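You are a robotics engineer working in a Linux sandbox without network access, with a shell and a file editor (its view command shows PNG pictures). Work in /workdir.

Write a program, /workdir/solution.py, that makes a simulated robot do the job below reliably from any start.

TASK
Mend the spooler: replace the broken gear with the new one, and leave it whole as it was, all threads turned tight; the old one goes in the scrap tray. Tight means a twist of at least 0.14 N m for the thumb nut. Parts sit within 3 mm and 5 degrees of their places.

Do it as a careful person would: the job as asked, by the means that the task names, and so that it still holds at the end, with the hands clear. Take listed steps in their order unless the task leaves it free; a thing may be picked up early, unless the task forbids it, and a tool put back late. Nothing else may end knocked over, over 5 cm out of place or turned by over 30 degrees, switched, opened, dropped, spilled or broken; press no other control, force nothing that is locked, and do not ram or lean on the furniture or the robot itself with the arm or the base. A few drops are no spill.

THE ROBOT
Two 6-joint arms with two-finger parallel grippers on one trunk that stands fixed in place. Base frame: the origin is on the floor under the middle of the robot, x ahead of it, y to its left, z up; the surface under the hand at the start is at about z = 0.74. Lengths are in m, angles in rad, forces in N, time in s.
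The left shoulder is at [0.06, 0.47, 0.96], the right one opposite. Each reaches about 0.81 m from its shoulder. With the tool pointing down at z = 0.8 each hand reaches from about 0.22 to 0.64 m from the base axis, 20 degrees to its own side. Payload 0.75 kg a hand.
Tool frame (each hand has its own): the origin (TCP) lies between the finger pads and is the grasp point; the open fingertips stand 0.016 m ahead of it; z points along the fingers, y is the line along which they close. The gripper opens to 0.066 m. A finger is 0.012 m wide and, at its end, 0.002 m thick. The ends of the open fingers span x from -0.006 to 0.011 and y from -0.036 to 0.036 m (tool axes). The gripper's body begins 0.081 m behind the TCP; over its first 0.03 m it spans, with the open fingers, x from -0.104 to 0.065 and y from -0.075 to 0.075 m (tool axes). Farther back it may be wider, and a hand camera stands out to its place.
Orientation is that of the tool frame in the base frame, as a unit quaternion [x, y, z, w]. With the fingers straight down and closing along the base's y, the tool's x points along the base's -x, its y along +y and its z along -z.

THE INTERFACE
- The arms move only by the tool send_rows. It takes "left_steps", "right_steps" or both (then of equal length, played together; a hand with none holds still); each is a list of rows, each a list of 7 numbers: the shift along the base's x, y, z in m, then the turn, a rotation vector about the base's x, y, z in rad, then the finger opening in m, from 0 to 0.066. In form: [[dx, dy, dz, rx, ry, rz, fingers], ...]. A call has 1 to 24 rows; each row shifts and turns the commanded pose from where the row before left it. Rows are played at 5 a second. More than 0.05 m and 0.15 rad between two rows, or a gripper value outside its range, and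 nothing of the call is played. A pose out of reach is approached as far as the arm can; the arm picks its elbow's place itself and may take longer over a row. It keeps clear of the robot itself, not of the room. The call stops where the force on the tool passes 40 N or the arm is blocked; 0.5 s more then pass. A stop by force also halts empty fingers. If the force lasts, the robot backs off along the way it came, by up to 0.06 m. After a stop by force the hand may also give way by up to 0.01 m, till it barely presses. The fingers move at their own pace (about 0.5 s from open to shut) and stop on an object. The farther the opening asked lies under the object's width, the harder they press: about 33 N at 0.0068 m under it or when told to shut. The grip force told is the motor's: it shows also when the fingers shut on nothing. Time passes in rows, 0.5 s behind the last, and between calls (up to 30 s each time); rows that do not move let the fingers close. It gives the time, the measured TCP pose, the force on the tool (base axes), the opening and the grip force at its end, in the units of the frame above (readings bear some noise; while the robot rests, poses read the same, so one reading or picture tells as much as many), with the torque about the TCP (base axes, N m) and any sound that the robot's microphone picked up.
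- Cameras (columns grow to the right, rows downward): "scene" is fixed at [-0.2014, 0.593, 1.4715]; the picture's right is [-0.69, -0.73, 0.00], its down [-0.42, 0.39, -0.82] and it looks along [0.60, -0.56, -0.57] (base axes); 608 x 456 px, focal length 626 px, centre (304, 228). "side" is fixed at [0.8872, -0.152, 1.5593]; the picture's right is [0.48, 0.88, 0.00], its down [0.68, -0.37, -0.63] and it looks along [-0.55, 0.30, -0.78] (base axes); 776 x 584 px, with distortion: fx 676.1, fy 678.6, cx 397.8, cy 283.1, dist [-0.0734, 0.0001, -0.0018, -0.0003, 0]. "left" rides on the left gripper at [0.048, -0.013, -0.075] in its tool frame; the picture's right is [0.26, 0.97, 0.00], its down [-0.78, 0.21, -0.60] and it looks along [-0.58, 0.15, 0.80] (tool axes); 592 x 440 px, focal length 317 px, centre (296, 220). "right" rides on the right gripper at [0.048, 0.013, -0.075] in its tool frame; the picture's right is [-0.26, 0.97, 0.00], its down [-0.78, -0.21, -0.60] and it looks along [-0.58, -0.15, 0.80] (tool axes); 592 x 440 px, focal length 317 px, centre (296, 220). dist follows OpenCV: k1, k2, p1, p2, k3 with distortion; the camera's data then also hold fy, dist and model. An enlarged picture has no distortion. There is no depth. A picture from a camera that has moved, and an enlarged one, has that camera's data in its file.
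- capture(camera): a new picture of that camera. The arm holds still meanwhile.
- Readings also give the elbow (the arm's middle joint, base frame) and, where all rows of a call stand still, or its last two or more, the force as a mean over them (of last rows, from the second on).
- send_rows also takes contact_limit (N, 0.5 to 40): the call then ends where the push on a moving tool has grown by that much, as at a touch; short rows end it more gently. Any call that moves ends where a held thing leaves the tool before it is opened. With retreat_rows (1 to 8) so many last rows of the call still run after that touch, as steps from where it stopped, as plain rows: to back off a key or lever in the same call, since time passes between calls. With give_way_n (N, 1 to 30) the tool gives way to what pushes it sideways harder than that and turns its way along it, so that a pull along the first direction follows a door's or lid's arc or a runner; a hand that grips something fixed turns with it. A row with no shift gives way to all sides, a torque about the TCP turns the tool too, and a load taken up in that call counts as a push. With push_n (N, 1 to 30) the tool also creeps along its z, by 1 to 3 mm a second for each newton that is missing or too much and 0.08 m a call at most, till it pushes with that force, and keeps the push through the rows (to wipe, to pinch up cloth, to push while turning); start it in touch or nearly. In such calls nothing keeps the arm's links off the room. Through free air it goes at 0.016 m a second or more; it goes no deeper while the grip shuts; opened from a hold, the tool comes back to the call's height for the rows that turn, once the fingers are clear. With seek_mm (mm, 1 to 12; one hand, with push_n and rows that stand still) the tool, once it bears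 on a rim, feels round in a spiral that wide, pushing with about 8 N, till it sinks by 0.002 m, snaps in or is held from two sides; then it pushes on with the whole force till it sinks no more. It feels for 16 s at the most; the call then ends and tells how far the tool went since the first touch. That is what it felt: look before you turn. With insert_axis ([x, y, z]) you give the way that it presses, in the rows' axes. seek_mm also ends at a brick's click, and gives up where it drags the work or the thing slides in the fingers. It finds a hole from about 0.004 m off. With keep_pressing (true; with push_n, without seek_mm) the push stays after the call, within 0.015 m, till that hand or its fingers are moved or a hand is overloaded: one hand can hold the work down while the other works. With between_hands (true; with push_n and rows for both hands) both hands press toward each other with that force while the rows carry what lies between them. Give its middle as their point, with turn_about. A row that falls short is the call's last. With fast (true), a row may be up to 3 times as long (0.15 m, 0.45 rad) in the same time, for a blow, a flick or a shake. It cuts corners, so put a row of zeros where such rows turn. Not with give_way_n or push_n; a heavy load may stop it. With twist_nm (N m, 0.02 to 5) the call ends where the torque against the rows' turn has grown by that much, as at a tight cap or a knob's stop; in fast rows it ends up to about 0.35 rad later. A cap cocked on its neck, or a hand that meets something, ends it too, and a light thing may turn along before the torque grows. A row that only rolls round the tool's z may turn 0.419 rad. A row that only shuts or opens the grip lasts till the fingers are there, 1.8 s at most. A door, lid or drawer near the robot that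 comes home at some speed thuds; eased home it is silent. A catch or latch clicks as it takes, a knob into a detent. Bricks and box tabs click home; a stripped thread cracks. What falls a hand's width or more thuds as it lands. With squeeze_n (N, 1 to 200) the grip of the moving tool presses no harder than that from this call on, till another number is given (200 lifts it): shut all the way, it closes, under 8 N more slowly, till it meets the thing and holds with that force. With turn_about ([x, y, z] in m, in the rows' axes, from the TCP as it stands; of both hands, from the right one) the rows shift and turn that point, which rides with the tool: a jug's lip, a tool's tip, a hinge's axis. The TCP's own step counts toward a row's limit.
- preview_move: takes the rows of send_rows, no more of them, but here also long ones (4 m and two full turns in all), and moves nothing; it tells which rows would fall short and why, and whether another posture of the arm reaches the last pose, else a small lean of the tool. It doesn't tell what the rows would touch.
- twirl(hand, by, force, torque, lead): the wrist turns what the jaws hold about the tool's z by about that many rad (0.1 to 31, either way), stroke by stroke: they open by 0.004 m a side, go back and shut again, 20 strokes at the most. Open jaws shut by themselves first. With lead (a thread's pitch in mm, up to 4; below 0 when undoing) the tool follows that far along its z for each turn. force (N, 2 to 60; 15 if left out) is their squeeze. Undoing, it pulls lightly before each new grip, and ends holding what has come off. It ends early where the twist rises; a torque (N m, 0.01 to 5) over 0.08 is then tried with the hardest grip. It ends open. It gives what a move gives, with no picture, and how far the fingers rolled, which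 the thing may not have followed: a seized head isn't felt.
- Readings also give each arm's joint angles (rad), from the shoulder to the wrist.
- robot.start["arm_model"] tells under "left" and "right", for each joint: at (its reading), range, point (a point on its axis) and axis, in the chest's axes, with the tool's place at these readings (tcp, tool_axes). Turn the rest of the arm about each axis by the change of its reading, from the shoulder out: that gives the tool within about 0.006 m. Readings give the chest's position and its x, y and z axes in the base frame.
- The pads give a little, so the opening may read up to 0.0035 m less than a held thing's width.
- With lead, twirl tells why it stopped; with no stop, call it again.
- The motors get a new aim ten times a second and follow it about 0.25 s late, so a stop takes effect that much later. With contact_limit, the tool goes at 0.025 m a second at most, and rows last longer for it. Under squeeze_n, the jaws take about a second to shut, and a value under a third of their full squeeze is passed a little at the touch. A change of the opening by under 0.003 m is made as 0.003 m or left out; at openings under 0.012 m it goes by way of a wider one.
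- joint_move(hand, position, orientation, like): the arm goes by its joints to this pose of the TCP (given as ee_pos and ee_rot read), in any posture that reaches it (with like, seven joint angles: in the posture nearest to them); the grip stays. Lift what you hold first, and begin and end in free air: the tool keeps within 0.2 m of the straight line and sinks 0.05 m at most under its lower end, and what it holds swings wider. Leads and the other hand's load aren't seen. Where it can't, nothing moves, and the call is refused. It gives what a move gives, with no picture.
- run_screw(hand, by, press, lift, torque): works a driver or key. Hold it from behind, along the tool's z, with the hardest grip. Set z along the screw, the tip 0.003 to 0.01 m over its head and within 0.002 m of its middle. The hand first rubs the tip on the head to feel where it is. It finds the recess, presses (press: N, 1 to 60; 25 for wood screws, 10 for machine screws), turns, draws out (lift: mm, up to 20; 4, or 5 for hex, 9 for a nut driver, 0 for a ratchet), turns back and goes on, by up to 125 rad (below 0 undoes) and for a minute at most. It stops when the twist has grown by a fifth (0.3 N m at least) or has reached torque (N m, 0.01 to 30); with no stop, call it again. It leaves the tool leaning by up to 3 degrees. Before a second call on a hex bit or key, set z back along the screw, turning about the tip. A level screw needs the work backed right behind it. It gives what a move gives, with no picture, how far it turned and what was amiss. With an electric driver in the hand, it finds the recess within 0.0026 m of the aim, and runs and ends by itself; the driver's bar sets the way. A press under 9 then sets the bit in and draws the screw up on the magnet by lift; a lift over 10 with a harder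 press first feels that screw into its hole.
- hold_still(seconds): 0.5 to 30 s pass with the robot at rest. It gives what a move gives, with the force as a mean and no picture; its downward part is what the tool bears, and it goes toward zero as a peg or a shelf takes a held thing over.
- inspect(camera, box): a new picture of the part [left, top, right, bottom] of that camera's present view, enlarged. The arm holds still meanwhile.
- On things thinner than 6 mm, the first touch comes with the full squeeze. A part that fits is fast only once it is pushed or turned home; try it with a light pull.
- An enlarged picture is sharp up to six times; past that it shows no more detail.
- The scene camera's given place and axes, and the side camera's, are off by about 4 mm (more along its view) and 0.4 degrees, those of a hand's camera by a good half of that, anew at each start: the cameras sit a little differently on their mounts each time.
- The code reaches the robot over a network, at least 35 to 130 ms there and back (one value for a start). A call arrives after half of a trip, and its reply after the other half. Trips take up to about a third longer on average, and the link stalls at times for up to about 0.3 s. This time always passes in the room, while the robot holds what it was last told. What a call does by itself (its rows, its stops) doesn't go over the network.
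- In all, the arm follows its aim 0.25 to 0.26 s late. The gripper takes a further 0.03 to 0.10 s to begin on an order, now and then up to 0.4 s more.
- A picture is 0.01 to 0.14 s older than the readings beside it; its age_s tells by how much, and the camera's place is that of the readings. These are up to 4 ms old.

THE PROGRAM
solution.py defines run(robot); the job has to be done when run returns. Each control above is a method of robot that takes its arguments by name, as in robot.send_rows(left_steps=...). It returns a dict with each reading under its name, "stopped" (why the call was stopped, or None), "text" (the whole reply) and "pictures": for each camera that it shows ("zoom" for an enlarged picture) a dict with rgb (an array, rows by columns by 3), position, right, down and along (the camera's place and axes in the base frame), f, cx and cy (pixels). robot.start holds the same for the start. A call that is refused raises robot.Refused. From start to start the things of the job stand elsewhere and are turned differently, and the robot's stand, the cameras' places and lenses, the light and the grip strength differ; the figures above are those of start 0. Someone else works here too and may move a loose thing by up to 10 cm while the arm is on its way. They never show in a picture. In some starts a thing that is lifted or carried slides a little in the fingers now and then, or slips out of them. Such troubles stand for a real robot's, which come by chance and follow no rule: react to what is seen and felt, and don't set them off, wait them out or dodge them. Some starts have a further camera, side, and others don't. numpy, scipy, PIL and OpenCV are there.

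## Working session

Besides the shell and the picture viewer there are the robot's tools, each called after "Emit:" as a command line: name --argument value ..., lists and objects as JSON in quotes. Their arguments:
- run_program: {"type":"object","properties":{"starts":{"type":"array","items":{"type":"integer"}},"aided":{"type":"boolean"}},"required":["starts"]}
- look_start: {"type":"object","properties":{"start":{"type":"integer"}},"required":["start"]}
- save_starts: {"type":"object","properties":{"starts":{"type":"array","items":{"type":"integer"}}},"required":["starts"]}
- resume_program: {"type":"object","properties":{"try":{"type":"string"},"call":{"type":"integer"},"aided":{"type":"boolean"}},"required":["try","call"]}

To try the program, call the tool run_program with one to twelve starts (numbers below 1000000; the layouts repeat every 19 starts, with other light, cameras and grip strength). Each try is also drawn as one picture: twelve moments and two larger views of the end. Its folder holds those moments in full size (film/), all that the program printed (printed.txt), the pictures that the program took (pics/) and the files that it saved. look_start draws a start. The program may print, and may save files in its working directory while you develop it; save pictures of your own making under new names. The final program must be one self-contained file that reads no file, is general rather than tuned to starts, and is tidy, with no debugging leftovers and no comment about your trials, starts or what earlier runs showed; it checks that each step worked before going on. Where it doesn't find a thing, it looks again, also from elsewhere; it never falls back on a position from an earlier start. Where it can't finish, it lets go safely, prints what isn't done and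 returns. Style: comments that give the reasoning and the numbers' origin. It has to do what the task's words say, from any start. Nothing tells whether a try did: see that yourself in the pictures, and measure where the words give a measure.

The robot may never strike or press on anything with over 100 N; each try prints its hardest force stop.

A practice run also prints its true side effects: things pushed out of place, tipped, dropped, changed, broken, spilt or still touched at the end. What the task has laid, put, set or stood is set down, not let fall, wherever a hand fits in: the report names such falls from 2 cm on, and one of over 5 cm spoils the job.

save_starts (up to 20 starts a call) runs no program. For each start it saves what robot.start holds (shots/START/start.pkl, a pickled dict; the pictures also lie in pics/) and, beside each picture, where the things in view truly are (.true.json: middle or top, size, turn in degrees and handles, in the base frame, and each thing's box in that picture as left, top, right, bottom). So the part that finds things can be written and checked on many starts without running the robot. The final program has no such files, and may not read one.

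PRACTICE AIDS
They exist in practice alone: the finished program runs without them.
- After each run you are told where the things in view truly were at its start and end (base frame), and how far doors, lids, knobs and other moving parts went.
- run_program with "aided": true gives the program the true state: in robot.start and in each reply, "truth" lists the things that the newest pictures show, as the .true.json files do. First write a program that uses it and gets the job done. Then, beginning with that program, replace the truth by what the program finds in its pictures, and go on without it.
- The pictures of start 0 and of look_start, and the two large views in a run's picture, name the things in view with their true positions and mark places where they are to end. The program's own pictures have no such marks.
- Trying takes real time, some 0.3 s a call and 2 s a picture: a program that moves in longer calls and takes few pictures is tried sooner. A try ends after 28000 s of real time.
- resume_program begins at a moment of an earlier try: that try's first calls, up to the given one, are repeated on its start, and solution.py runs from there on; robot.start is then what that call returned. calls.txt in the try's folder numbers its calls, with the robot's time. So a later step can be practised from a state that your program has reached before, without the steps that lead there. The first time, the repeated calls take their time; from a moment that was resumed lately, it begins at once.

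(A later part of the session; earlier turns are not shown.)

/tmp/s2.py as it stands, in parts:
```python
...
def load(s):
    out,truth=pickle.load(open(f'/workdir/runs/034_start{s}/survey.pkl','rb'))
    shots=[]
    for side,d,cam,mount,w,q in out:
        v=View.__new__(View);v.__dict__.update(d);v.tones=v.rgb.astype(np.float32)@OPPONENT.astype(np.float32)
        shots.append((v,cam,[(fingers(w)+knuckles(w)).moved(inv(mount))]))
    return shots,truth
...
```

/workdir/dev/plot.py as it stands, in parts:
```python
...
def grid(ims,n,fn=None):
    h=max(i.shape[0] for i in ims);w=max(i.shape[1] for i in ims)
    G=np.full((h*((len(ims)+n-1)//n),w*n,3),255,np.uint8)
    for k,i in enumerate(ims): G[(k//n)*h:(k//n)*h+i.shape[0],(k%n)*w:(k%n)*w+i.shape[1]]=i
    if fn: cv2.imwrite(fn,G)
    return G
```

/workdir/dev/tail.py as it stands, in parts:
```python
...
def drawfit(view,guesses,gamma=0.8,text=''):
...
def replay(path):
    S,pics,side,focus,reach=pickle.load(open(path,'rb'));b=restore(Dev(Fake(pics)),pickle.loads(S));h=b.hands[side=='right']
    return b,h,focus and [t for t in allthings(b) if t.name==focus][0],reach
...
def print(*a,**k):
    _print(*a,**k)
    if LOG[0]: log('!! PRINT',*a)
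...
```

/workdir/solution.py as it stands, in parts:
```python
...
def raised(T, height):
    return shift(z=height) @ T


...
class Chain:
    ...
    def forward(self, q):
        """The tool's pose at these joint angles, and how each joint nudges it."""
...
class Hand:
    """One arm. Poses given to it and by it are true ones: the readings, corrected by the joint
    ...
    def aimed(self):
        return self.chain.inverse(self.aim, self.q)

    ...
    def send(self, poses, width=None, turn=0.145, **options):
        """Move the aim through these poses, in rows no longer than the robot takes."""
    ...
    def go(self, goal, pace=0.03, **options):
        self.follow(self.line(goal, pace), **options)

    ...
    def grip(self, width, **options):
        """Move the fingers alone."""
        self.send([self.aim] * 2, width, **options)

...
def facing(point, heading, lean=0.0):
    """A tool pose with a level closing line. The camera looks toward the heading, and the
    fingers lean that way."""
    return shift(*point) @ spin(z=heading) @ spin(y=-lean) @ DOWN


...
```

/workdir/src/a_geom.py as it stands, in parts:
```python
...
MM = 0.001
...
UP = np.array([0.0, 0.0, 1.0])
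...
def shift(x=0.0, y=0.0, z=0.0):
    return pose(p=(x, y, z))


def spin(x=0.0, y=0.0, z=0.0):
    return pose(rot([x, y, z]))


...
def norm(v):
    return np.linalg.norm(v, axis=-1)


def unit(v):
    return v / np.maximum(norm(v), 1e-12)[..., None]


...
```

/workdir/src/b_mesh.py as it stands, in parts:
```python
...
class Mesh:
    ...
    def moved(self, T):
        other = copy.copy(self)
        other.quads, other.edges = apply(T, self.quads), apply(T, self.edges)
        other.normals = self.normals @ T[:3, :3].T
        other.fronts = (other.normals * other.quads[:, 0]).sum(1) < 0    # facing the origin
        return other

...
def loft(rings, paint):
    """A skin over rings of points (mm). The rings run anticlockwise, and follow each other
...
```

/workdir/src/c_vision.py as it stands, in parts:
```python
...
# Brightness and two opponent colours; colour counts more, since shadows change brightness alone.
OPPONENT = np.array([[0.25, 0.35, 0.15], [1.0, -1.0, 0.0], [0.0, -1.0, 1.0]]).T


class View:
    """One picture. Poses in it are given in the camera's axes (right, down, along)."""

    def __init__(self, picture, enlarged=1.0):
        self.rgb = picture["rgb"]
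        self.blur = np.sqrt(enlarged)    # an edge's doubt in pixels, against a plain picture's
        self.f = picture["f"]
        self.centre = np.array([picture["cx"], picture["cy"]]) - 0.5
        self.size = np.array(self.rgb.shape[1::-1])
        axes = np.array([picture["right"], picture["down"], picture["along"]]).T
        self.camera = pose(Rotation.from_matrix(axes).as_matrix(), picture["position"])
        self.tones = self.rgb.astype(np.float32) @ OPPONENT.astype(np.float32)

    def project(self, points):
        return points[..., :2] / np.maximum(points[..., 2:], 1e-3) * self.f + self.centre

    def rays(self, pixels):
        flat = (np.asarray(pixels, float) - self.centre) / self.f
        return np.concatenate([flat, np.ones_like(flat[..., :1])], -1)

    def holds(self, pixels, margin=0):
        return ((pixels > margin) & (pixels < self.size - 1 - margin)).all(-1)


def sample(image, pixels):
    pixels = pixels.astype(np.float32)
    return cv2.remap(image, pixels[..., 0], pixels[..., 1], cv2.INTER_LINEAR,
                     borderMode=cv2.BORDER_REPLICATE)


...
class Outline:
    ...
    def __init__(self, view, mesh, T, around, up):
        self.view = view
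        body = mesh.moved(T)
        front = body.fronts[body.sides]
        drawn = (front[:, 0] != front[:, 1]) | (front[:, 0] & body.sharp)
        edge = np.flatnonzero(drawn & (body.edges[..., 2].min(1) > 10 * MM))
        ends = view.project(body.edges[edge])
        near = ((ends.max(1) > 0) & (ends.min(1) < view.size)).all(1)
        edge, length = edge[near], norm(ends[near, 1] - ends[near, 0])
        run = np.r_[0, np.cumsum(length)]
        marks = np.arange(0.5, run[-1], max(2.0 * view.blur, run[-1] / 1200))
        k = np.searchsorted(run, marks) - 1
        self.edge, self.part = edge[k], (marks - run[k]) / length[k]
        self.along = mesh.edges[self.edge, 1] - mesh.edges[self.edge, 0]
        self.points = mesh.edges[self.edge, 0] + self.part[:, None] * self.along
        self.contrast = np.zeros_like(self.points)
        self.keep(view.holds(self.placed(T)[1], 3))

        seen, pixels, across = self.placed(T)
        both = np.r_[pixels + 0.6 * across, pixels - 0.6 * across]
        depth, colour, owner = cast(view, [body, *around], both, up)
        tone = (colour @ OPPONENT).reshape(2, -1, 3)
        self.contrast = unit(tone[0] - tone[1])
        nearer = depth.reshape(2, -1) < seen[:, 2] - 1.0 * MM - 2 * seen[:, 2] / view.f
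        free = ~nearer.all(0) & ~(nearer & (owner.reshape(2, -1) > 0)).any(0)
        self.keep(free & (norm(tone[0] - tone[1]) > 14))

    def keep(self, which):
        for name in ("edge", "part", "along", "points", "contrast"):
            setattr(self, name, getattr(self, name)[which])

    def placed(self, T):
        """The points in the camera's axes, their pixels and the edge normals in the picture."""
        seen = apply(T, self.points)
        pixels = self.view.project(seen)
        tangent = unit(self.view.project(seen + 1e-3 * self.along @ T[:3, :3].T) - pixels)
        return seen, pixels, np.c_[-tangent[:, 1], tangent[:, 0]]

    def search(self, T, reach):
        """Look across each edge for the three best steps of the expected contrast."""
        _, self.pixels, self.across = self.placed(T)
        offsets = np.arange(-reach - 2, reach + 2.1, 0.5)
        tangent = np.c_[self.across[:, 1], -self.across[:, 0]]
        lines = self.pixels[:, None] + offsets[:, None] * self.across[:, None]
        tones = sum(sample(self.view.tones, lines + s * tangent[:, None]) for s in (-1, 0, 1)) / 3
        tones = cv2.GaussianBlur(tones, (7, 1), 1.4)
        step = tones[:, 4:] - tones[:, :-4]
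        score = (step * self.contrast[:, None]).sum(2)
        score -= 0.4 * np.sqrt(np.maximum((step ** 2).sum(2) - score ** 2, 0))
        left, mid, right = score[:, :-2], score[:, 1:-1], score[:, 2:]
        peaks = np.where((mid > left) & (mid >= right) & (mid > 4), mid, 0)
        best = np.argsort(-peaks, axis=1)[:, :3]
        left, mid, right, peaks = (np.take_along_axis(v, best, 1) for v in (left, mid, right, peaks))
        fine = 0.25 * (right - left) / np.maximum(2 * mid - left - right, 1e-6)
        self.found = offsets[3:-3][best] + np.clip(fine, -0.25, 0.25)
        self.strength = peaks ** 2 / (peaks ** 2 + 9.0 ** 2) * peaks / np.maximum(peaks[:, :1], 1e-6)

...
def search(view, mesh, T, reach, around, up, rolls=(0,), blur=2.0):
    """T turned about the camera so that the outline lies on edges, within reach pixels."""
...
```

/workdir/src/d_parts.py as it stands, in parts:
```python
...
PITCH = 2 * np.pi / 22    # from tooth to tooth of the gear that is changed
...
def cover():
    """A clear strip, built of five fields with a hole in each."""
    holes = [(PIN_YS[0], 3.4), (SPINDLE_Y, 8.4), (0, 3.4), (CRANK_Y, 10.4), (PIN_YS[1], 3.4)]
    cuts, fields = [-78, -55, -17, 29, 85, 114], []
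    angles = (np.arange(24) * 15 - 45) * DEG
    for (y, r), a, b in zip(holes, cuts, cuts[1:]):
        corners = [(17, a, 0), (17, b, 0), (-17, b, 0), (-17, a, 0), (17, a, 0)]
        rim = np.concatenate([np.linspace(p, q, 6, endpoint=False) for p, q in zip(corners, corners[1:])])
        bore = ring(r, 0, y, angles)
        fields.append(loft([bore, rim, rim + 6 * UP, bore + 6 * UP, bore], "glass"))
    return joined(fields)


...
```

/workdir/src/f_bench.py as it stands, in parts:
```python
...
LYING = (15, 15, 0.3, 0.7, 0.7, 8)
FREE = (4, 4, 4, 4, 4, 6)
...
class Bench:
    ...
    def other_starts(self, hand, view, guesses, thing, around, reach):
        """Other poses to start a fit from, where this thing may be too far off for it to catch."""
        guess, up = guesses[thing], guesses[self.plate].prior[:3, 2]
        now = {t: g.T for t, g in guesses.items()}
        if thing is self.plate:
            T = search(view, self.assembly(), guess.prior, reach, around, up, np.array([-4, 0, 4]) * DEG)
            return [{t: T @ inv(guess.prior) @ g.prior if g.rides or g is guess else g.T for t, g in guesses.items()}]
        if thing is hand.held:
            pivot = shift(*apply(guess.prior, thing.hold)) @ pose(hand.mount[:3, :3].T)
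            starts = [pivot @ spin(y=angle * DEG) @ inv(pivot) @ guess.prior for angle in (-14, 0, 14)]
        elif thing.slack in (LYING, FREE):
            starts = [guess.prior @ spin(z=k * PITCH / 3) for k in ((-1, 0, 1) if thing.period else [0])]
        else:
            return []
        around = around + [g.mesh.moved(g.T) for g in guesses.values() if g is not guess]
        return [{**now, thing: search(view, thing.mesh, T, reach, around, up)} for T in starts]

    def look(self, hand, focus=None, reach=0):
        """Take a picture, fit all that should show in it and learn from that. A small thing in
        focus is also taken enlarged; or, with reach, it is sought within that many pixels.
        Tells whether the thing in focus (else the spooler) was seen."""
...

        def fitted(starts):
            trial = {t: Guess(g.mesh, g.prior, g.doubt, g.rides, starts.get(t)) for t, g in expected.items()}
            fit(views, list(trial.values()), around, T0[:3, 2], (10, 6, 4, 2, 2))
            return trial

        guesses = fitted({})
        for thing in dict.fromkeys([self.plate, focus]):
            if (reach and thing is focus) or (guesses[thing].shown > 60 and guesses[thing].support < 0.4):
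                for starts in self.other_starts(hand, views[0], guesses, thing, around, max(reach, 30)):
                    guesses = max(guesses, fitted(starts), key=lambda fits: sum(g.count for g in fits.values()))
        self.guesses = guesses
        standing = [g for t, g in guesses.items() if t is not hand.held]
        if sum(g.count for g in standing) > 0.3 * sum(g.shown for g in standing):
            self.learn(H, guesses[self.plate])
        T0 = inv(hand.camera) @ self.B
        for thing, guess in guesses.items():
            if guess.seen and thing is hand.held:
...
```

```bash
cd /workdir && cat > /tmp/raw.py <<'E'
import sys,pickle,cv2,numpy as np
def raw(run,n,k=0):
    S,pics,side,focus,reach=pickle.load(open('/workdir/runs/%s/look%04d.pkl'%(run,n),'rb'))
    p=pics[k];return (p.get(side) or p['zoom'])['rgb'][...,::-1]
ims=[raw('036_start4',n) for n in (305,323,350,353)]
cv2.imwrite('/tmp/v.png',np.vstack([np.hstack(ims[:2]),np.hstack(ims[2:])]))
E
python3 /tmp/raw.py
```

```text
(no output)
```

View /tmp/v.png

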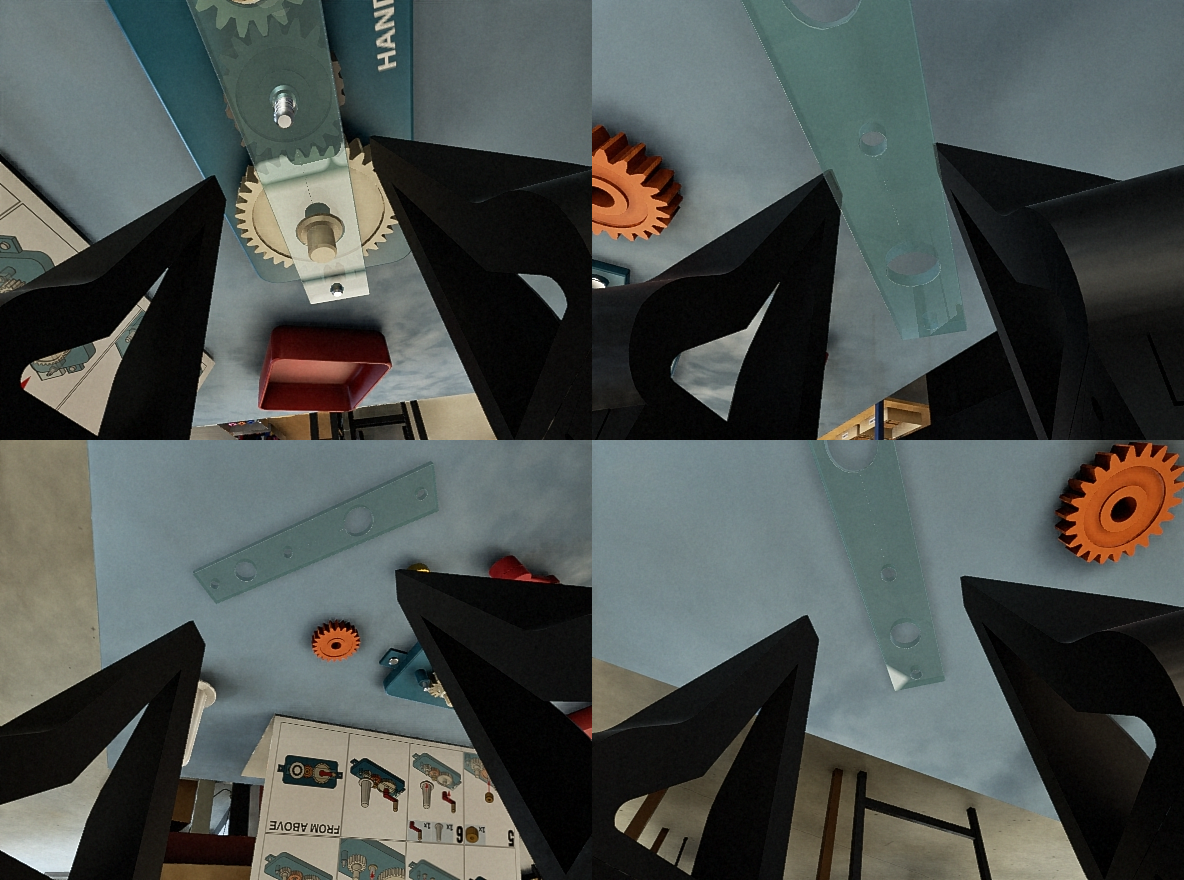

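```bash
cd /workdir && cat > /tmp/raw.py <<'E'
import sys,pickle,cv2,numpy as np
def raw(run,n,k=0):
    S,pics,side,focus,reach=pickle.load(open('/workdir/runs/%s/look%04d.pkl'%(run,n),'rb'))
    p=pics[k];return (p.get(side) or p['zoom'])['rgb']
def g(im):
    x=cv2.GaussianBlur(im.astype(np.float32)@np.float32([-.575,1,-.425]),(0,0),1.0)
    return np.uint8(np.clip(100+(x-np.median(x))*8,0,255))
ims=[g(raw('036_start4',n)) for n in (305,323,353)]+[g(raw('036_start8',n)) for n in (415,426,433)]
cv2.imwrite('/tmp/v.png',np.vstack([np.hstack(ims[:3]),np.hstack(ims[3:])]))
E
python3 /tmp/raw.py
```

```text
(no output)
```

View /tmp/v.png

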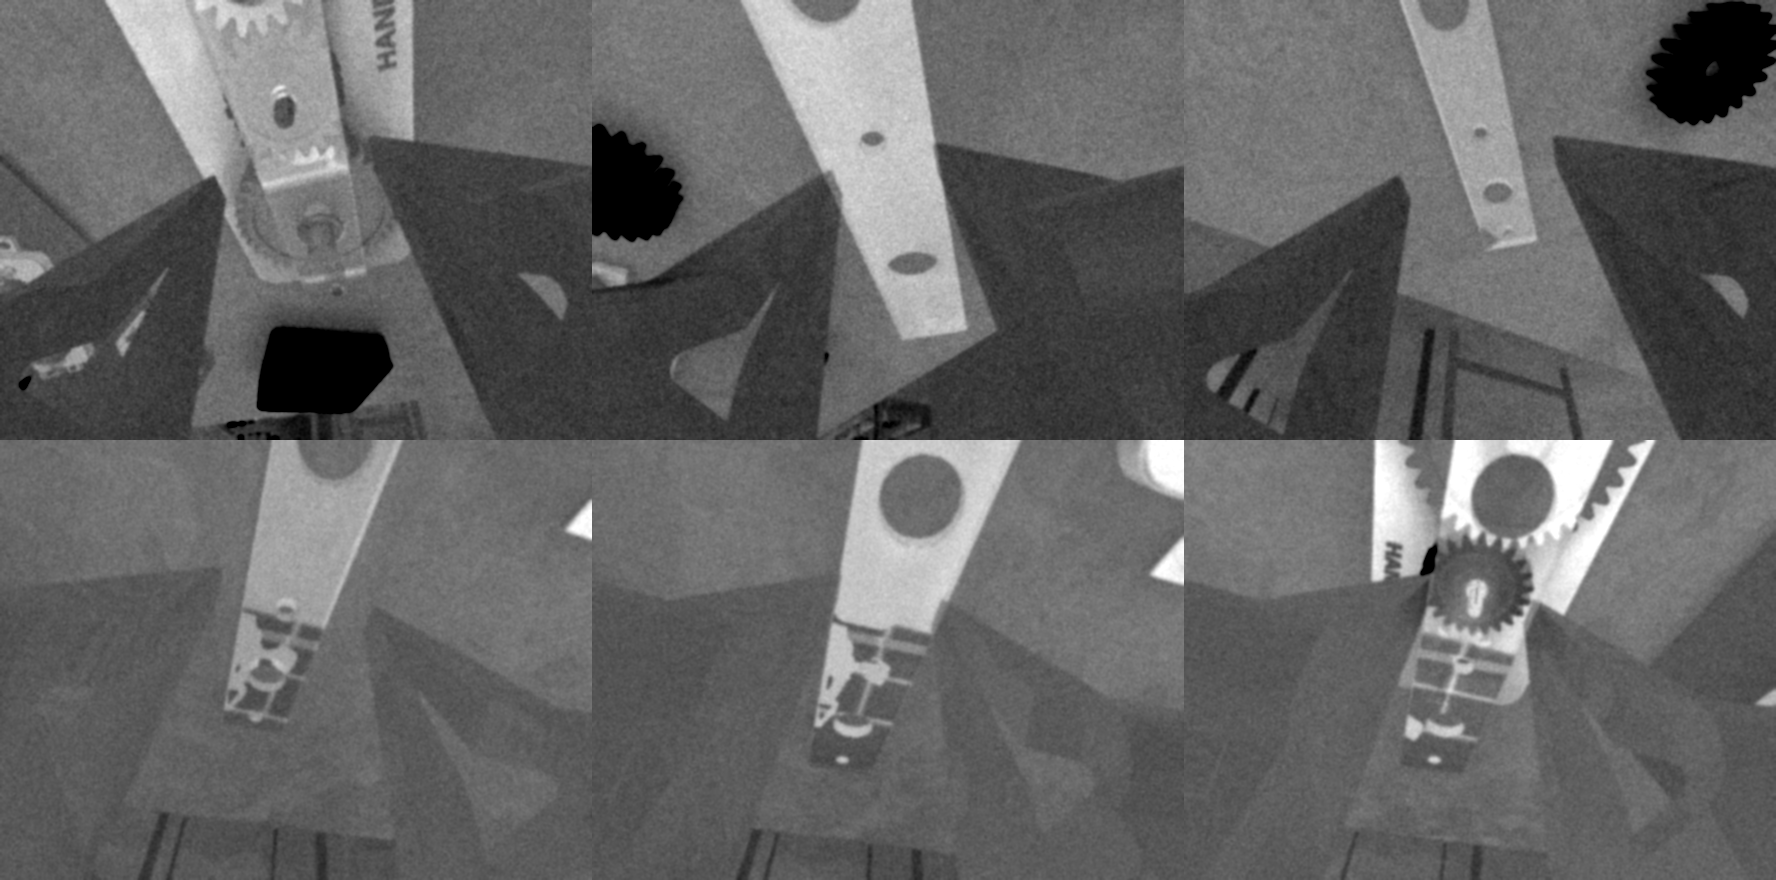

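```bash
cd /workdir && sed -i 's/\[-.575,1,-.425\]/[-.25,1,-.67]/' /tmp/raw.py && sed -i "s#^cv2.imwrite.*#cv2.imwrite('/tmp/v.png',cv2.resize(np.vstack([np.hstack(ims[:3]),np.hstack(ims[3:])]),None,fx=.7,fy=.7,interpolation=cv2.INTER_AREA))#" /tmp/raw.py && python3 /tmp/raw.py
```

```text
(no output)
```

View /tmp/v.png

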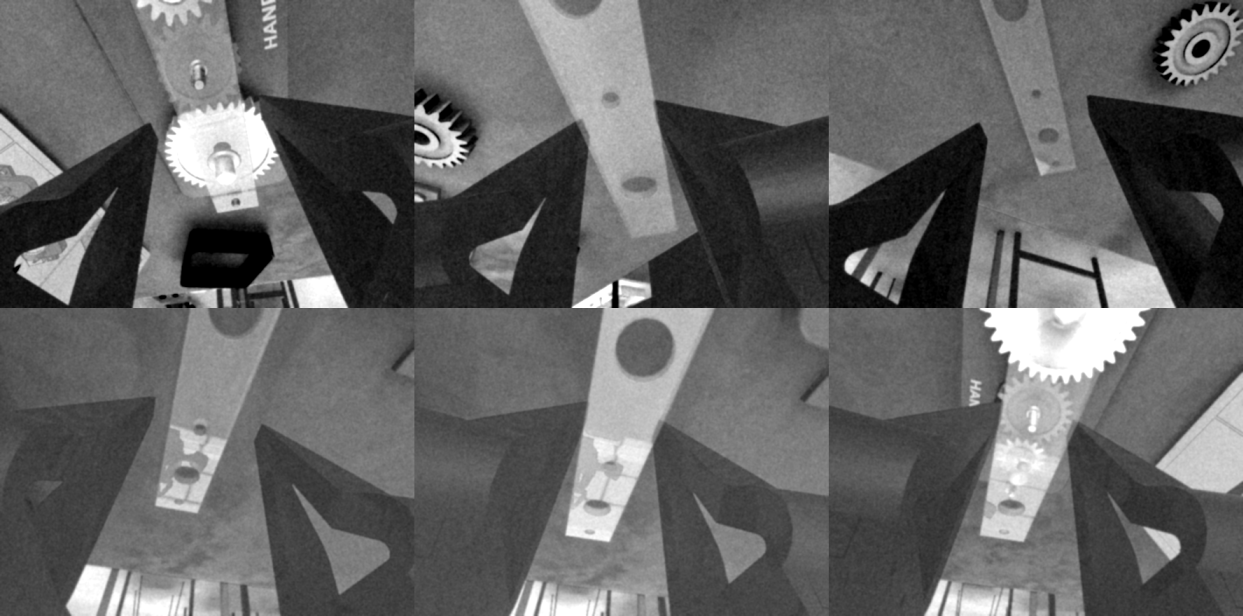

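```bash
cd /workdir && cp -r src old/src_ctx6 && python3 - <<'E'
import re
p='src/c_vision.py';s=open(p).read()
s=s.replace('''[0.0, -1.0, 1.0]]).T
''','''[0.0, -1.0, 1.0]]).T
# The clear cover may be darker or lighter than the table, and in places it mirrors the ceiling,
# but it always has more green against blue. These RGB weights give zero on the table, lit or not.
TINT = 2 * np.linalg.solve(OPPONENT, (-0.25, 1, -0.67))
''')
s=s.replace('''        self.contrast = unit(tone[0] - tone[1])
''','''        self.contrast = unit(tone[0] - tone[1])
        if not mesh.opaque:
            over_table = (owner.reshape(2, -1) < 0).all(0)
            self.contrast[over_table] = np.sign(self.contrast[over_table] @ TINT)[:, None] * TINT
''')
open(p,'w').write(s)
p='src/d_parts.py';s=open(p).read()
s=s.replace("fields.append(loft([bore, rim, rim + 6 * UP, bore + 6 * UP, bore], \"glass\"))","fields.append(loft([bore + 6 * UP, bore, rim, rim + 6 * UP, bore + 6 * UP, bore], \"glass\"))")
open(p,'w').write(s)
E
cat dev/dw.py dev/plot.py | head -40
cat > /tmp/t1.py <<'E'
from dw import *
import sys
ims=[]
for run,ns in (('036_start4',(303,305,319,323,334,350,353)),('036_start8',(301,305,318,410,415,426,433,871,889))):
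    for n in ns:
        b,h,f,reach=replay('/workdir/runs/%s/look%04d.pkl'%(run,n))
        b.look(h,f,reach);ims.append(drawfit(b.views[0],[b.guesses[b.cover]],text=str(n)))
grid([ims[i] for i in (1,3,6,11,12,13)],3,'/tmp/v.png')
E
dev/py /tmp/t1.py | sed 's/dP \[[^]]*\]//'
```

```text
import glob,os
os.chdir('/tmp')
for f in sorted(glob.glob('/workdir/src/*.py'))+['/workdir/dev/tail.py']:
    exec(compile(open(f).read(),f,'exec'))
from plot import panel,grid
def R(n,s=None): return sorted(glob.glob('/workdir/runs/%03d_start%s'%(n,'*' if s is None else s)))[-1]+'/'
import numpy as np,cv2
def panel(series,title='',W=500,H=320):
    im=np.full((H,W,3),255,np.uint8)
    xs=np.concatenate([s[0] for s in series]);ys=np.concatenate([s[1] for s in series])
    x0,x1,y0,y1=xs.min(),xs.max(),ys.min(),ys.max()
    if x1==x0:x1+=1
    if y1==y0:y1+=1
    cols=[(200,0,0),(0,0,220),(0,150,0),(150,0,150),(0,140,200),(0,0,0)]
    f=lambda x,y:(int(45+(x-x0)/(x1-x0)*(W-55)),int(H-25-(y-y0)/(y1-y0)*(H-45)))
    for t in np.linspace(0,1,5):
        x=x0+t*(x1-x0);y=y0+t*(y1-y0)
        cv2.line(im,f(x,y0),f(x,y1),(220,220,220));cv2.line(im,f(x0,y),f(x1,y),(220,220,220))
        cv2.putText(im,f'{x:.3g}',(f(x,y0)[0]-15,H-8),0,0.4,(0,0,0));cv2.putText(im,f'{y:.3g}',(2,f(x0,y)[1]+4),0,0.4,(0,0,0))
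    for s,c in zip(series,cols*5):
        P=[f(x,y) for x,y in zip(s[0],s[1])]
        if len(s)<3:
            for p,q in zip(P,P[1:]): cv2.line(im,p,q,c,1,cv2.LINE_AA)
        for p in P: cv2.circle(im,p,2,c,-1)
    cv2.putText(im,title,(50,14),0,0.5,(0,0,0))
    return im
def grid(ims,n,fn=None):
    h=max(i.shape[0] for i in ims);w=max(i.shape[1] for i in ims)
    G=np.full((h*((len(ims)+n-1)//n),w*n,3),255,np.uint8)
    for k,i in enumerate(ims): G[(k//n)*h:(k//n)*h+i.shape[0],(k%n)*w:(k%n)*w+i.shape[1]]=i
    if fn: cv2.imwrite(fn,G)
    return G
[0] look r cover OK 0.1s  plate 0.56/308 tray 0.41/162 old 0.18/54 cover 0.33/129 W1 0.59/383 W2 0.56/84 | d [-0.2  0.1  0.1  0.1 -0.1 -0.1]
[0] look r cover OK 0.1s  plate 0.60/350 tray 0.38/163 old 0.15/44 cover 0.30/128 W1 0.57/310 W2 0.55/81 | d [-0.3  0.   0.3  0.5 -0.2  0.2]
[0] look r cover OK 0.7s  plate 0.65/370 tray 0.38/166 old 0.06/14 W1 0.51/176 W2 0.55/115 cover 0.30/159 | d [ 0.5  0.1 -0.9 -0.3 -0.2 -0. ] inhand [ 3.2  0.1 11.5]
[0] look r cover OK 0.5s  plate 0.58/18 new 0.79/339 cover 0.32/156 | d [ 0.1 -0.1  0.4  0.   0.2  0.1] inhand [ 3.1 -0.1 12.1]
[0] look r cover NOT SEEN 0.5s  plate 0.63/43 new 0.80/348 cover 0.28/116 nut 0.61/35 crank 0.69/48 | d [ 1.6  0.6  0.   0.  -0.  -0.1]
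[0] look r cover NOT SEEN 0.6s  plate 0.59/106 new 0.66/195 cover 0.09/36 crank 0.70/32 cone 0.32/27 W2 0.55/46 | d [-1.2  1.5  0.  -0.  -0.   2.3]
[0] look r cover NOT SEEN 0.3s  new 0.76/422 cover 0.28/111 | d [-0.3 -0.4 -0.  -0.   0.  -0.1]
[0] look l cover OK 0.7s  plate 0.60/238 new 0.67/90 old 0.13/27 W1 0.57/408 W2 0.20/71 cover 0.32/157 | d [-1.6  0.   0.3 -0.1 -0.2  0.2] inhand [ 3.   0.1 16.3]
[0] look l cover NOT SEEN 0.2s  plate 0.49/34 cover 0.21/101 | d [-3.2  0.1 -1.   0.1 -0.7  0.3] inhand [ 6.   0.1 16.6]
[0] look l cover NOT SEEN 0.2s  plate 0.50/31 cover 0.16/73 | d [ 1.  -4.6  0.  -0.1  0.  -0.4]
[0] look l cover NOT SEEN 0.2s  plate 0.46/65 cover 0.18/64 | d [-1.3 -0.4 -0.   0.1 -0.  -0.3]
[0] look l cover NOT SEEN 0.2s  plate 0.51/32 cover 0.17/77 | d [-0.3 -2.9 -0.  -0.1  0.  -0. ]
[0] look l cover NOT SEEN 0.3s  plate 0.33/50 cover 0.21/101 | d [ 0.   0.2 -0.5  0.  -1.5 -0.2] inhand [ 3.4  0.9 15. ]
[0] look l cover OK 0.6s  plate 0.61/245 new 0.43/221 W1 0.54/396 W2 0.20/76 cover 0.30/154 | d [-0.2  0.1  0.1  0.   0.2 -0. ] inhand [ 3.1  0.1 15.2]
[0] look l cover OK 0.7s  plate 0.56/187 new 0.38/174 W1 0.51/487 W2 0.25/91 cover 0.32/176 | d [-0.3  0.2 -0.8 -0.2 -0.9  0. ] inhand [-8.9  0.1 14.1]
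[0] look l cover OK 0.2s  plate 0.50/244 new 0.40/212 cover 0.49/259 W1 0.56/558 W2 0.23/96 | d [-0.4 -0.1 -0.7  0.2  0.  -0.1]
```

View /tmp/v.png

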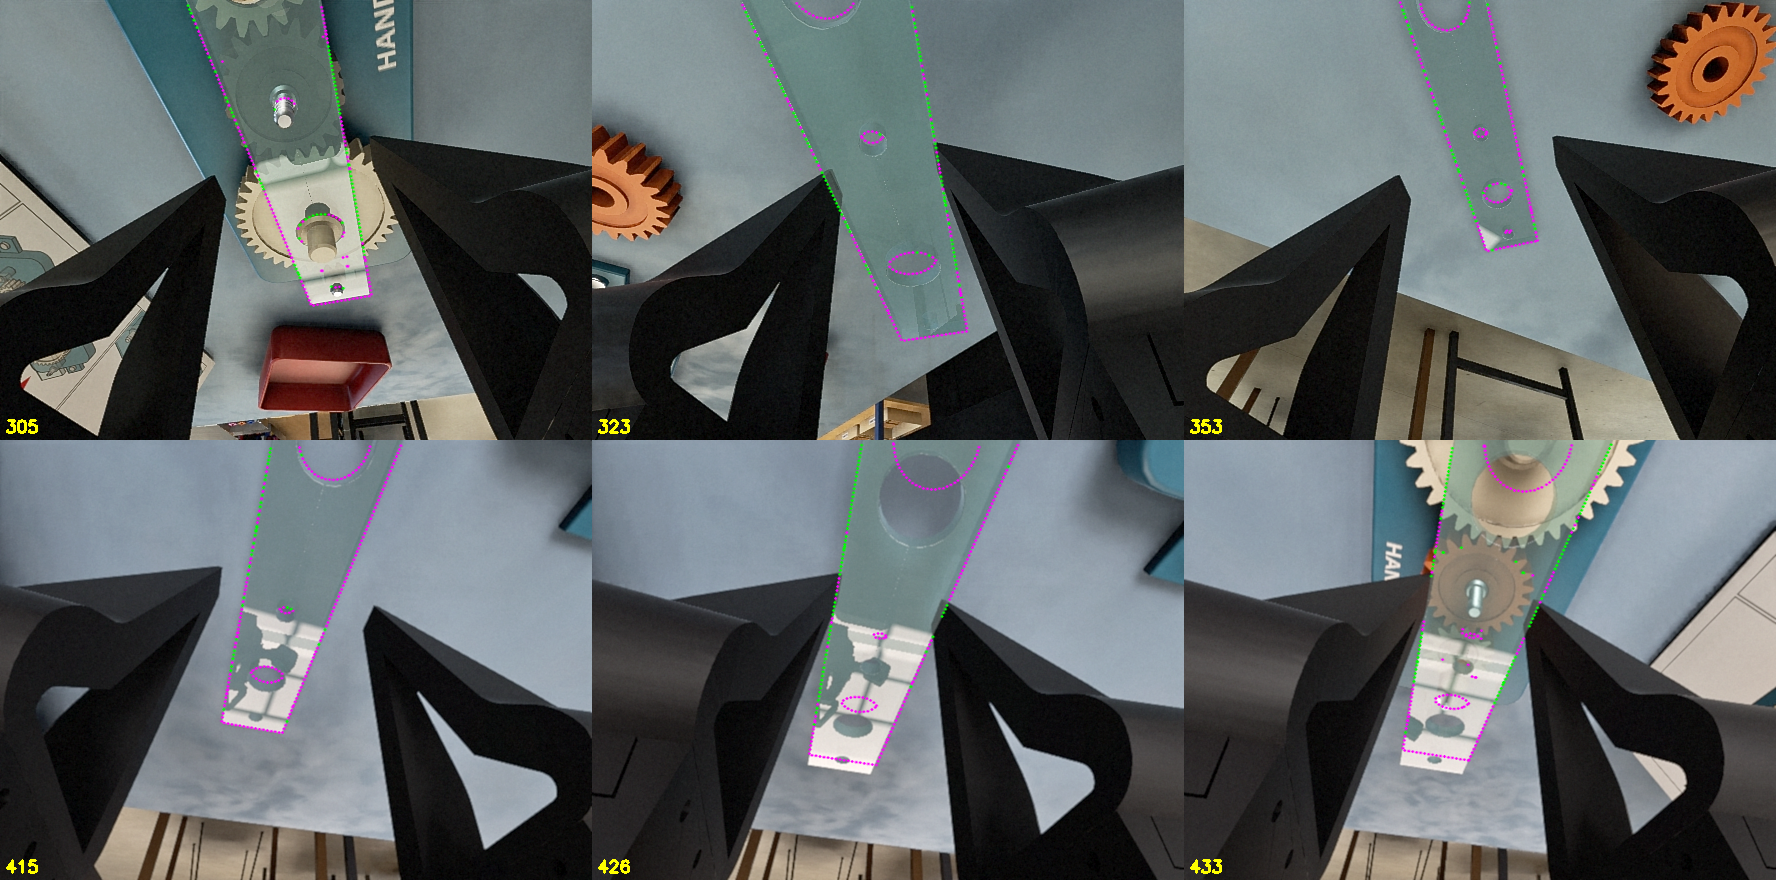

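```bash
cd /workdir && cat > /tmp/t2.py <<'E'
from dw import *
for run,ns in (('036_start4',(323,353)),('036_start8',(415,))):
    for n in ns:
        b,h,f,reach=replay('/workdir/runs/%s/look%04d.pkl'%(run,n))
        b.look(h,f,reach);g=b.guesses[b.cover];o=g.outlines[0]
        _,px,ac=o.placed(g.T);off=np.arange(-6,6.1,1)
        t=sample(o.view.tones,px[:,None]+off[:,None]*ac[:,None])
        v=(t*o.contrast[:,None]).sum(2);v-=v[:,:1]
        print(n,len(px),np.median(v,0),np.std(v,0)[[2,10]],np.percentile(o.strength[:,0],[20,50,80]))
E
dev/py /tmp/t2.py | grep -v look
```

```text
323 495 [ 0.   0.1  0.3  0.6  1.   1.9  7.  10.9 12.7 12.8 13.  13.2 13.3] [ 3.2 12.5] [0.  0.4 0.6]
353 404 [ 0.  -0.4 -0.4 -0.8 -1.  -0.1  3.9  8.1  9.9 10.5 10.4 10.   9.7] [2.6 4.2] [0.2 0.4 0.5]
415 453 [ 0.  -0.3 -0.4 -0.7 -0.3  1.7  5.8  9.9 12.3 13.2 13.3 12.9 13.1] [2.6 6.5] [0.  0.2 0.4]
```

```bash
cd /workdir && python3 - <<'E'
p='src/c_vision.py';s=open(p).read()
s=s.replace("TINT = 2 * np","TINT = 4 * np")
open(p,'w').write(s)
p='src/f_bench.py';s=open(p).read()
s=s.replace('''        elif thing.slack in (LYING, FREE):
            starts = [guess.prior @ spin(z=k * PITCH / 3) for k in ((-1, 0, 1) if thing.period else [0])]
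        else:
            return []
        around = around + [g.mesh.moved(g.T) for g in guesses.values() if g is not guess]
        return [{**now, thing: search(view, thing.mesh, T, reach, around, up)} for T in starts]
''','''        elif thing.slack in (LYING, FREE):
            starts = [guess.prior @ spin(z=k * PITCH / 3) for k in ((-1, 0, 1) if thing.period else [0])]
        else:
            return []
        around = around + [g.mesh.moved(g.T) for g in guesses.values() if g is not guess]
        starts = [search(view, thing.mesh, T, reach, around, up) for T in starts]
        if thing is self.cover:    # its long edges fit wherever it is along its length
            starts += [guess.T @ shift(y=y * MM) for y in (-12, -8, -4, 4, 8, 12)]
        return [{**now, thing: T} for T in starts]
''')
s=s.replace('''            if (reach and thing is focus) or (guesses[thing].shown > 60 and guesses[thing].support < 0.4):
''','''            doubtful = guesses[thing].shown > 60 and guesses[thing].support < (0.65 if thing is self.cover else 0.4)
            if doubtful or (reach and thing is focus):
''')
open(p,'w').write(s)
E
dev/py /tmp/t1.py | sed 's/dP \[[^]]*\]//'
```

```text
[0] look r cover OK 0.1s  plate 0.56/308 tray 0.41/162 old 0.18/54 cover 0.41/159 W1 0.59/383 W2 0.56/84 | d [-0.2  0.1  0.1  0.1 -0.1 -0.2]
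[0] look r cover OK 0.2s  plate 0.60/349 tray 0.38/163 old 0.15/44 cover 0.37/155 W1 0.57/309 W2 0.56/81 | d [-0.3  0.   0.2  0.1 -0.2 -0.1]
[0] look r cover OK 1.8s  plate 0.67/369 tray 0.38/165 old 0.09/22 W1 0.51/178 W2 0.50/114 cover 0.33/169 | d [-0.4  0.  -0.5 -0.1 -0.1  0.1] inhand [ 2.3  0.  12. ]
[0] look r cover OK 1.2s  plate 0.58/18 new 0.79/339 cover 0.59/293 | d [-0.7 -0.1  0.5  0.2  0.3  0.1] inhand [ 2.4 -0.1 12.3]
[0] look r cover OK 1.3s  plate 0.62/44 new 0.80/350 cover 0.60/250 nut 0.60/33 crank 0.68/48 | d [ 1.4  0.6 -0.  -0.  -0.1 -0.2]
[0] look r cover OK 1.4s  plate 0.59/106 new 0.66/195 cover 0.32/132 crank 0.70/32 cone 0.32/27 W2 0.55/46 | d [-1.5  1.6  0.  -0.2  0.1  2.6]
[0] look r cover OK 0.8s  new 0.76/422 cover 0.56/228 | d [-0.3 -0.4 -0.   0.   0.2 -0.1]
[0] look l cover OK 1.7s  plate 0.59/238 new 0.67/90 old 0.12/26 W1 0.57/409 W2 0.20/71 cover 0.44/216 | d [-1.6 -0.   0.3 -0.1 -0.3  0.3] inhand [ 3.   0.  16.3]
[0] look l cover OK 0.6s  plate 0.49/34 cover 0.60/287 | d [-3.1  0.  -0.1  0.  -1.4  0.3] inhand [ 3.   0.1 16.8]
[0] look l cover OK 0.5s  plate 0.50/31 cover 0.56/263 | d [ 1.  -4.4  0.1 -0.2 -0.  -0.5]
[0] look l cover OK 0.5s  plate 0.46/66 cover 0.51/187 | d [-1.5 -0.4 -0.  -0.2 -0.  -0.3]
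[0] look l cover OK 0.5s  plate 0.51/32 cover 0.59/272 | d [-0.4 -3.  -0.  -0.2 -0.1 -0. ]
[0] look l cover OK 0.6s  plate 0.33/50 cover 0.61/314 | d [-12.2   0.2   1.    0.   -0.8  -0.1] inhand [-8.8  0.2 16.2]
[0] look l cover OK 1.5s  plate 0.61/242 new 0.43/225 W1 0.57/378 W2 0.20/75 cover 0.48/257 | d [-12.1   0.    0.6  -0.1  -0.5   0.2] inhand [-8.8  0.1 15.9]
[0] look l cover OK 1.8s  plate 0.55/187 new 0.39/173 W1 0.52/485 W2 0.26/90 cover 0.44/259 | d [-0.4  0.  -1.5 -0.3 -1.7  0.2] inhand [-8.9  0.  13.6]
[0] look l cover OK 1.9s  plate 0.51/248 new 0.40/211 cover 0.58/314 W1 0.56/561 W2 0.24/97 | d [-0.4 -0.  -0.5 -0.1  0.  -0.2]
```

```bash
cd /workdir && cat > /tmp/t2.py <<'E'
from dw import *
ims=[]
for run,ns in (('036_start4',(350,367)),('036_start8',(301,871))):
    for n in ns:
        b,h,f,reach=replay('/workdir/runs/%s/look%04d.pkl'%(run,n))
        b.look(h,f,reach);ims.append(drawfit(b.views[0],[b.guesses[b.cover]],text=str(n)))
grid(ims,2,'/tmp/v.png')
E
dev/py /tmp/t2.py | sed 's/dP \[[^]]*\]//'
```

```text
[0] look r cover OK 1.5s  plate 0.59/106 new 0.66/195 cover 0.32/132 crank 0.70/32 cone 0.32/27 W2 0.55/46 | d [-1.5  1.6  0.  -0.2  0.1  2.6]
[0] look r cover OK 1.5s  plate 0.57/101 new 0.65/191 cover 0.30/122 crank 0.69/29 cone 0.33/30 W2 0.51/42 | d [-1.1  2.  -0.  -0.2  0.1  2.2]
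[0] look l cover OK 1.8s  plate 0.59/238 new 0.67/90 old 0.12/26 W1 0.57/409 W2 0.20/71 cover 0.44/216 | d [-1.6 -0.   0.3 -0.1 -0.3  0.3] inhand [ 3.   0.  16.3]
[0] look l cover OK 1.8s  plate 0.55/187 new 0.39/173 W1 0.52/485 W2 0.26/90 cover 0.44/259 | d [-0.4  0.  -1.5 -0.3 -1.7  0.2] inhand [-8.9  0.  13.6]
```

View /tmp/v.png

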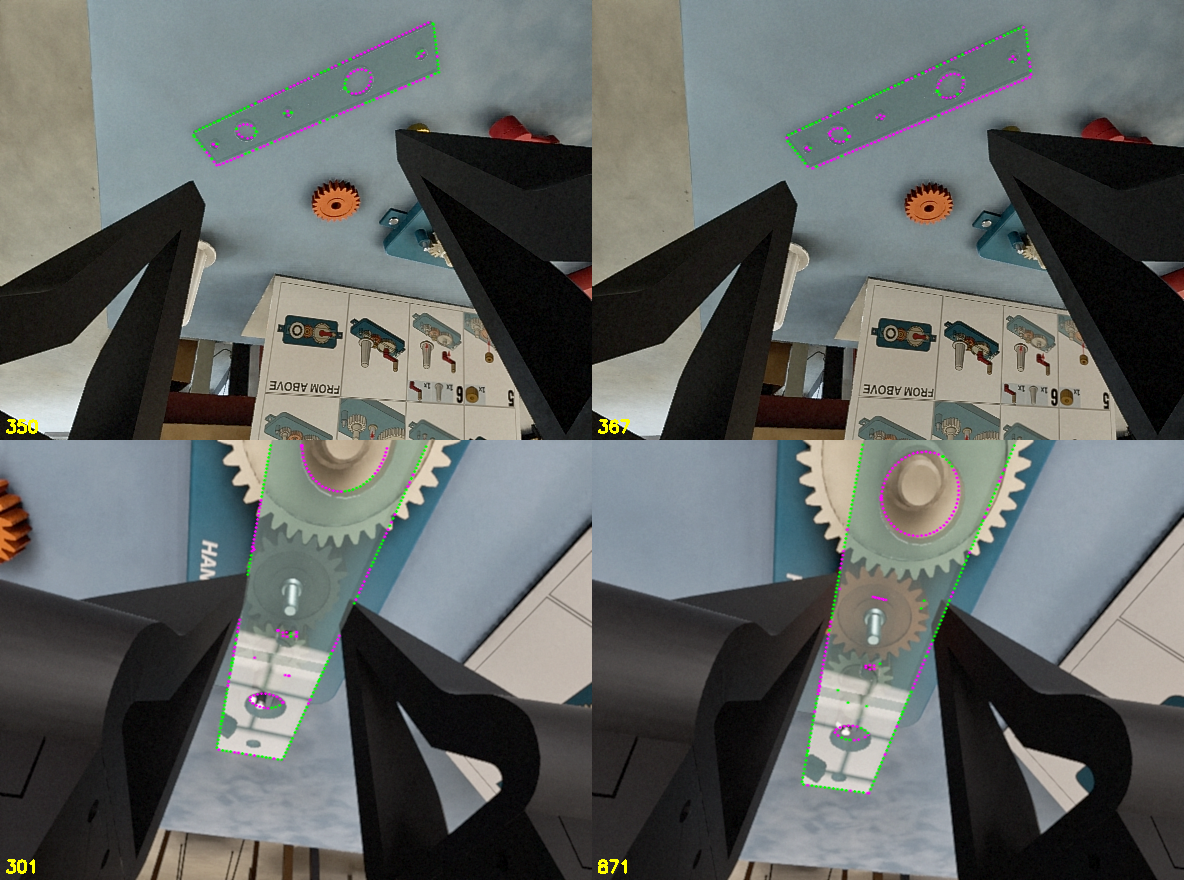

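```bash
cd /workdir && python3 - <<'E'
p='src/c_vision.py';s=open(p).read()
a=s.index("# The clear cover may be darker");b=s.index("class View")
s=s[:a]+'''# The clear cover may be darker or lighter than what is behind it, but it is always greener, by
# about 6 grey levels. These RGB weights give zero for white and for the table, lit or shaded.
GREENNESS = 3 * np.linalg.solve(OPPONENT, (-0.575, 1, -0.425))


'''+s[b:]
a=s.index("        tone = (colour @ OPPONENT).reshape(2, -1, 3)");b=s.index("    def keep(")
s=s[:a]+'''        step = np.subtract(*(colour @ OPPONENT).reshape(2, -1, 3))
        if self.glass:
            step = np.outer(step @ GREENNESS, unit(GREENNESS))
        self.contrast = unit(step) * (norm(GREENNESS) if self.glass else 1)
        nearer = depth.reshape(2, -1) < seen[:, 2] - 1.0 * MM - 2 * seen[:, 2] / view.f
        free = ~nearer.all(0) & ~(nearer & (owner.reshape(2, -1) > 0)).any(0)
        self.keep(free & (norm(step) > 14))

'''+s[b:]
s=s.replace("        self.view = view\n        body","        self.view, self.glass = view, not mesh.opaque\n        body")
s=s.replace('''        score -= 0.4 * np.sqrt(np.maximum((step ** 2).sum(2) - score ** 2, 0))
''','''        if self.glass:    # where it mirrors the ceiling it is bright instead of green
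            score = np.maximum(score, 0.4 * step[..., 0] * np.sign(self.contrast @ GREENNESS)[:, None])
        else:
            score -= 0.4 * np.sqrt(np.maximum((step ** 2).sum(2) - score ** 2, 0))
''')
open(p,'w').write(s)
E
dev/py /tmp/t1.py | sed 's/dP \[[^]]*\]//' | sed 's/\(W[12]\|tray\|old\|crank\|cone\|nut\) [0-9./]* //g'; dev/py /tmp/t2.py >/dev/null
```

```text
[0] look r cover OK 0.2s  plate 0.57/314 cover 0.56/160 | d [-0.3 -0.1 -0.1  0.1 -0.1 -0.2]
[0] look r cover OK 0.2s  plate 0.60/354 cover 0.55/173 | d [-0.3 -0.1 -0.1  0.2 -0.1 -0.2]
[0] look r cover OK 1.8s  plate 0.67/369 cover 0.63/191 | d [-0.4 -0.4  0.6  0.2 -0.1 -0. ] inhand [ 2.3 -0.4 13.1]
[0] look r cover OK 1.2s  plate 0.58/18 new 0.79/339 cover 0.60/302 | d [-0.7 -0.   0.6  0.2  0.5  0.1] inhand [ 2.3 -0.  12.5]
[0] look r cover OK 1.3s  plate 0.62/44 new 0.80/352 cover 0.61/253 | d [ 1.3  0.6 -0.1 -0.1  0.  -0.1]
[0] look r cover OK 1.4s  plate 0.59/106 new 0.65/194 cover 0.52/217 | d [-2.5  0.8 -0.  -0.2 -0.   2.3]
[0] look r cover OK 0.7s  new 0.76/422 cover 0.58/234 | d [-0.3 -0.4 -0.  -0.   0.  -0. ]
[0] look l cover OK 1.7s  plate 0.59/238 new 0.67/90 cover 0.59/197 | d [-2.1  0.   0.8  0.  -0.3  0.3] inhand [ 2.4  0.1 16.8]
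[0] look l cover OK 0.6s  plate 0.49/34 cover 0.62/293 | d [-3.  -0.  -0.3  0.1 -1.3  0.3] inhand [ 3.1  0.1 16.6]
[0] look l cover OK 0.6s  plate 0.50/31 cover 0.55/258 | d [ 0.9 -4.4  0.  -0.2 -0.  -0.5]
[0] look l cover OK 0.5s  plate 0.44/65 cover 0.57/206 | d [-1.4 -0.2 -0.   0.1  0.  -0.3]
[0] look l cover OK 0.6s  plate 0.51/32 cover 0.58/266 | d [-0.5 -3.  -0.  -0.2 -0.  -0.1]
[0] look l cover OK 0.6s  plate 0.33/50 cover 0.57/291 | d [-12.2   0.1   1.    0.2  -0.7  -0.1] inhand [-8.8  0.1 16.2]
[0] look l cover OK 1.6s  plate 0.61/242 new 0.43/225 cover 0.54/228 | d [-12.    0.1   0.9  -0.1  -0.7   0.2] inhand [-8.7  0.1 16.2]
[0] look l cover OK 1.7s  plate 0.56/187 new 0.38/174 cover 0.52/229 | d [-0.2  0.1 -1.3 -0.4 -1.8  0.2] inhand [-8.7  0.1 13.9]
[0] look l cover OK 0.2s  plate 0.50/244 new 0.40/212 cover 0.67/262 | d [-0.4  0.8 -0.6 -0.6  0.1 -0.2]
```

```bash
cd /workdir && ls runs/036_start8 | grep -v "^look\|^f0\|^f1" ; sed -n 1210,1213p runs/036_start8/calls.txt | cut -c1-400; ls runs | tail -22 | tr '\n' ' '; ls dev
```

```text
bare.png
calls.txt
film
film.png
log.txt
mark0.pkl
mark1.pkl
mark2.pkl
mark3.pkl
mark4.pkl
mark5.pkl
mark6.pkl
mark7.pkl
mark8.pkl
mark9.pkl
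pics
printed.txt
solution.py
1210 1199.4 s send_rows
1211 1200.6 s send_rows
1212 1201.8 s send_rows
1213 1203.0 s send_rows
028_start8 029_start8 030_start8 031_start8 032_start8 033_start8 034_start1 034_start12 034_start13 034_start15 034_start16 034_start17 034_start18 034_start3 034_start4 034_start5 034_start8 034_start9 035_start4 035_start8 036_start4 036_start8 XN.pkl
build.sh
cal2.pkl
dv.py
dw.py
exp1.py
exp10.py
exp11.py
exp12.py
exp13.py
exp14.py
exp15.py
exp16.py
exp2.py
exp3.py
exp4.py
exp5.py
exp6.py
exp7.py
exp8.py
exp9.py
fing.pkl
k009.pkl
kin.py
kin2.py
lg.sh
lib0.py
lib1.py
lib2.py
mk.sh
models.py
models_old.py
plot.py
py
rect.py
sh.py
tail.py
truths.py
```

```bash
cd /workdir && (cat src/*.py; cat <<'E'

import pickle
def run(robot):
    out=[]
    for side,y in (('right',-0.38),):
        h=Hand(robot,side)
        h.go(facing((0.42,y,0.95),0));h.grip(0)
        h.go(facing((0.42,y,0.775),0))
        def rec(r=None):
            out.append((h.q.copy(),h.aimed(),h.force.copy(),h.chain.forward(h.q)[1],last[0]))
        last=[None];on=h.note
        def note(r):
            on(r);last[0]=np.array(r[side+'_wrist_torque'])
        h.note=note
        for k in range(18):
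            h.send([raised(h.aim,-0.004)]*3);rec()
            if h.force[2]>22: break
        for d in [(1,0,0)]*3+[(-1,0,0)]*6+[(1,0,0)]*3+[(0,1,0)]*3+[(0,-1,0)]*6:
            h.send([shift(*np.array(d)*0.004)@h.aim]*3);rec()
        h.send([raised(h.aim,0.08)])
    pickle.dump(out,open('k.pkl','wb'))
E
) > solution.py
```

```text
(no output)
```

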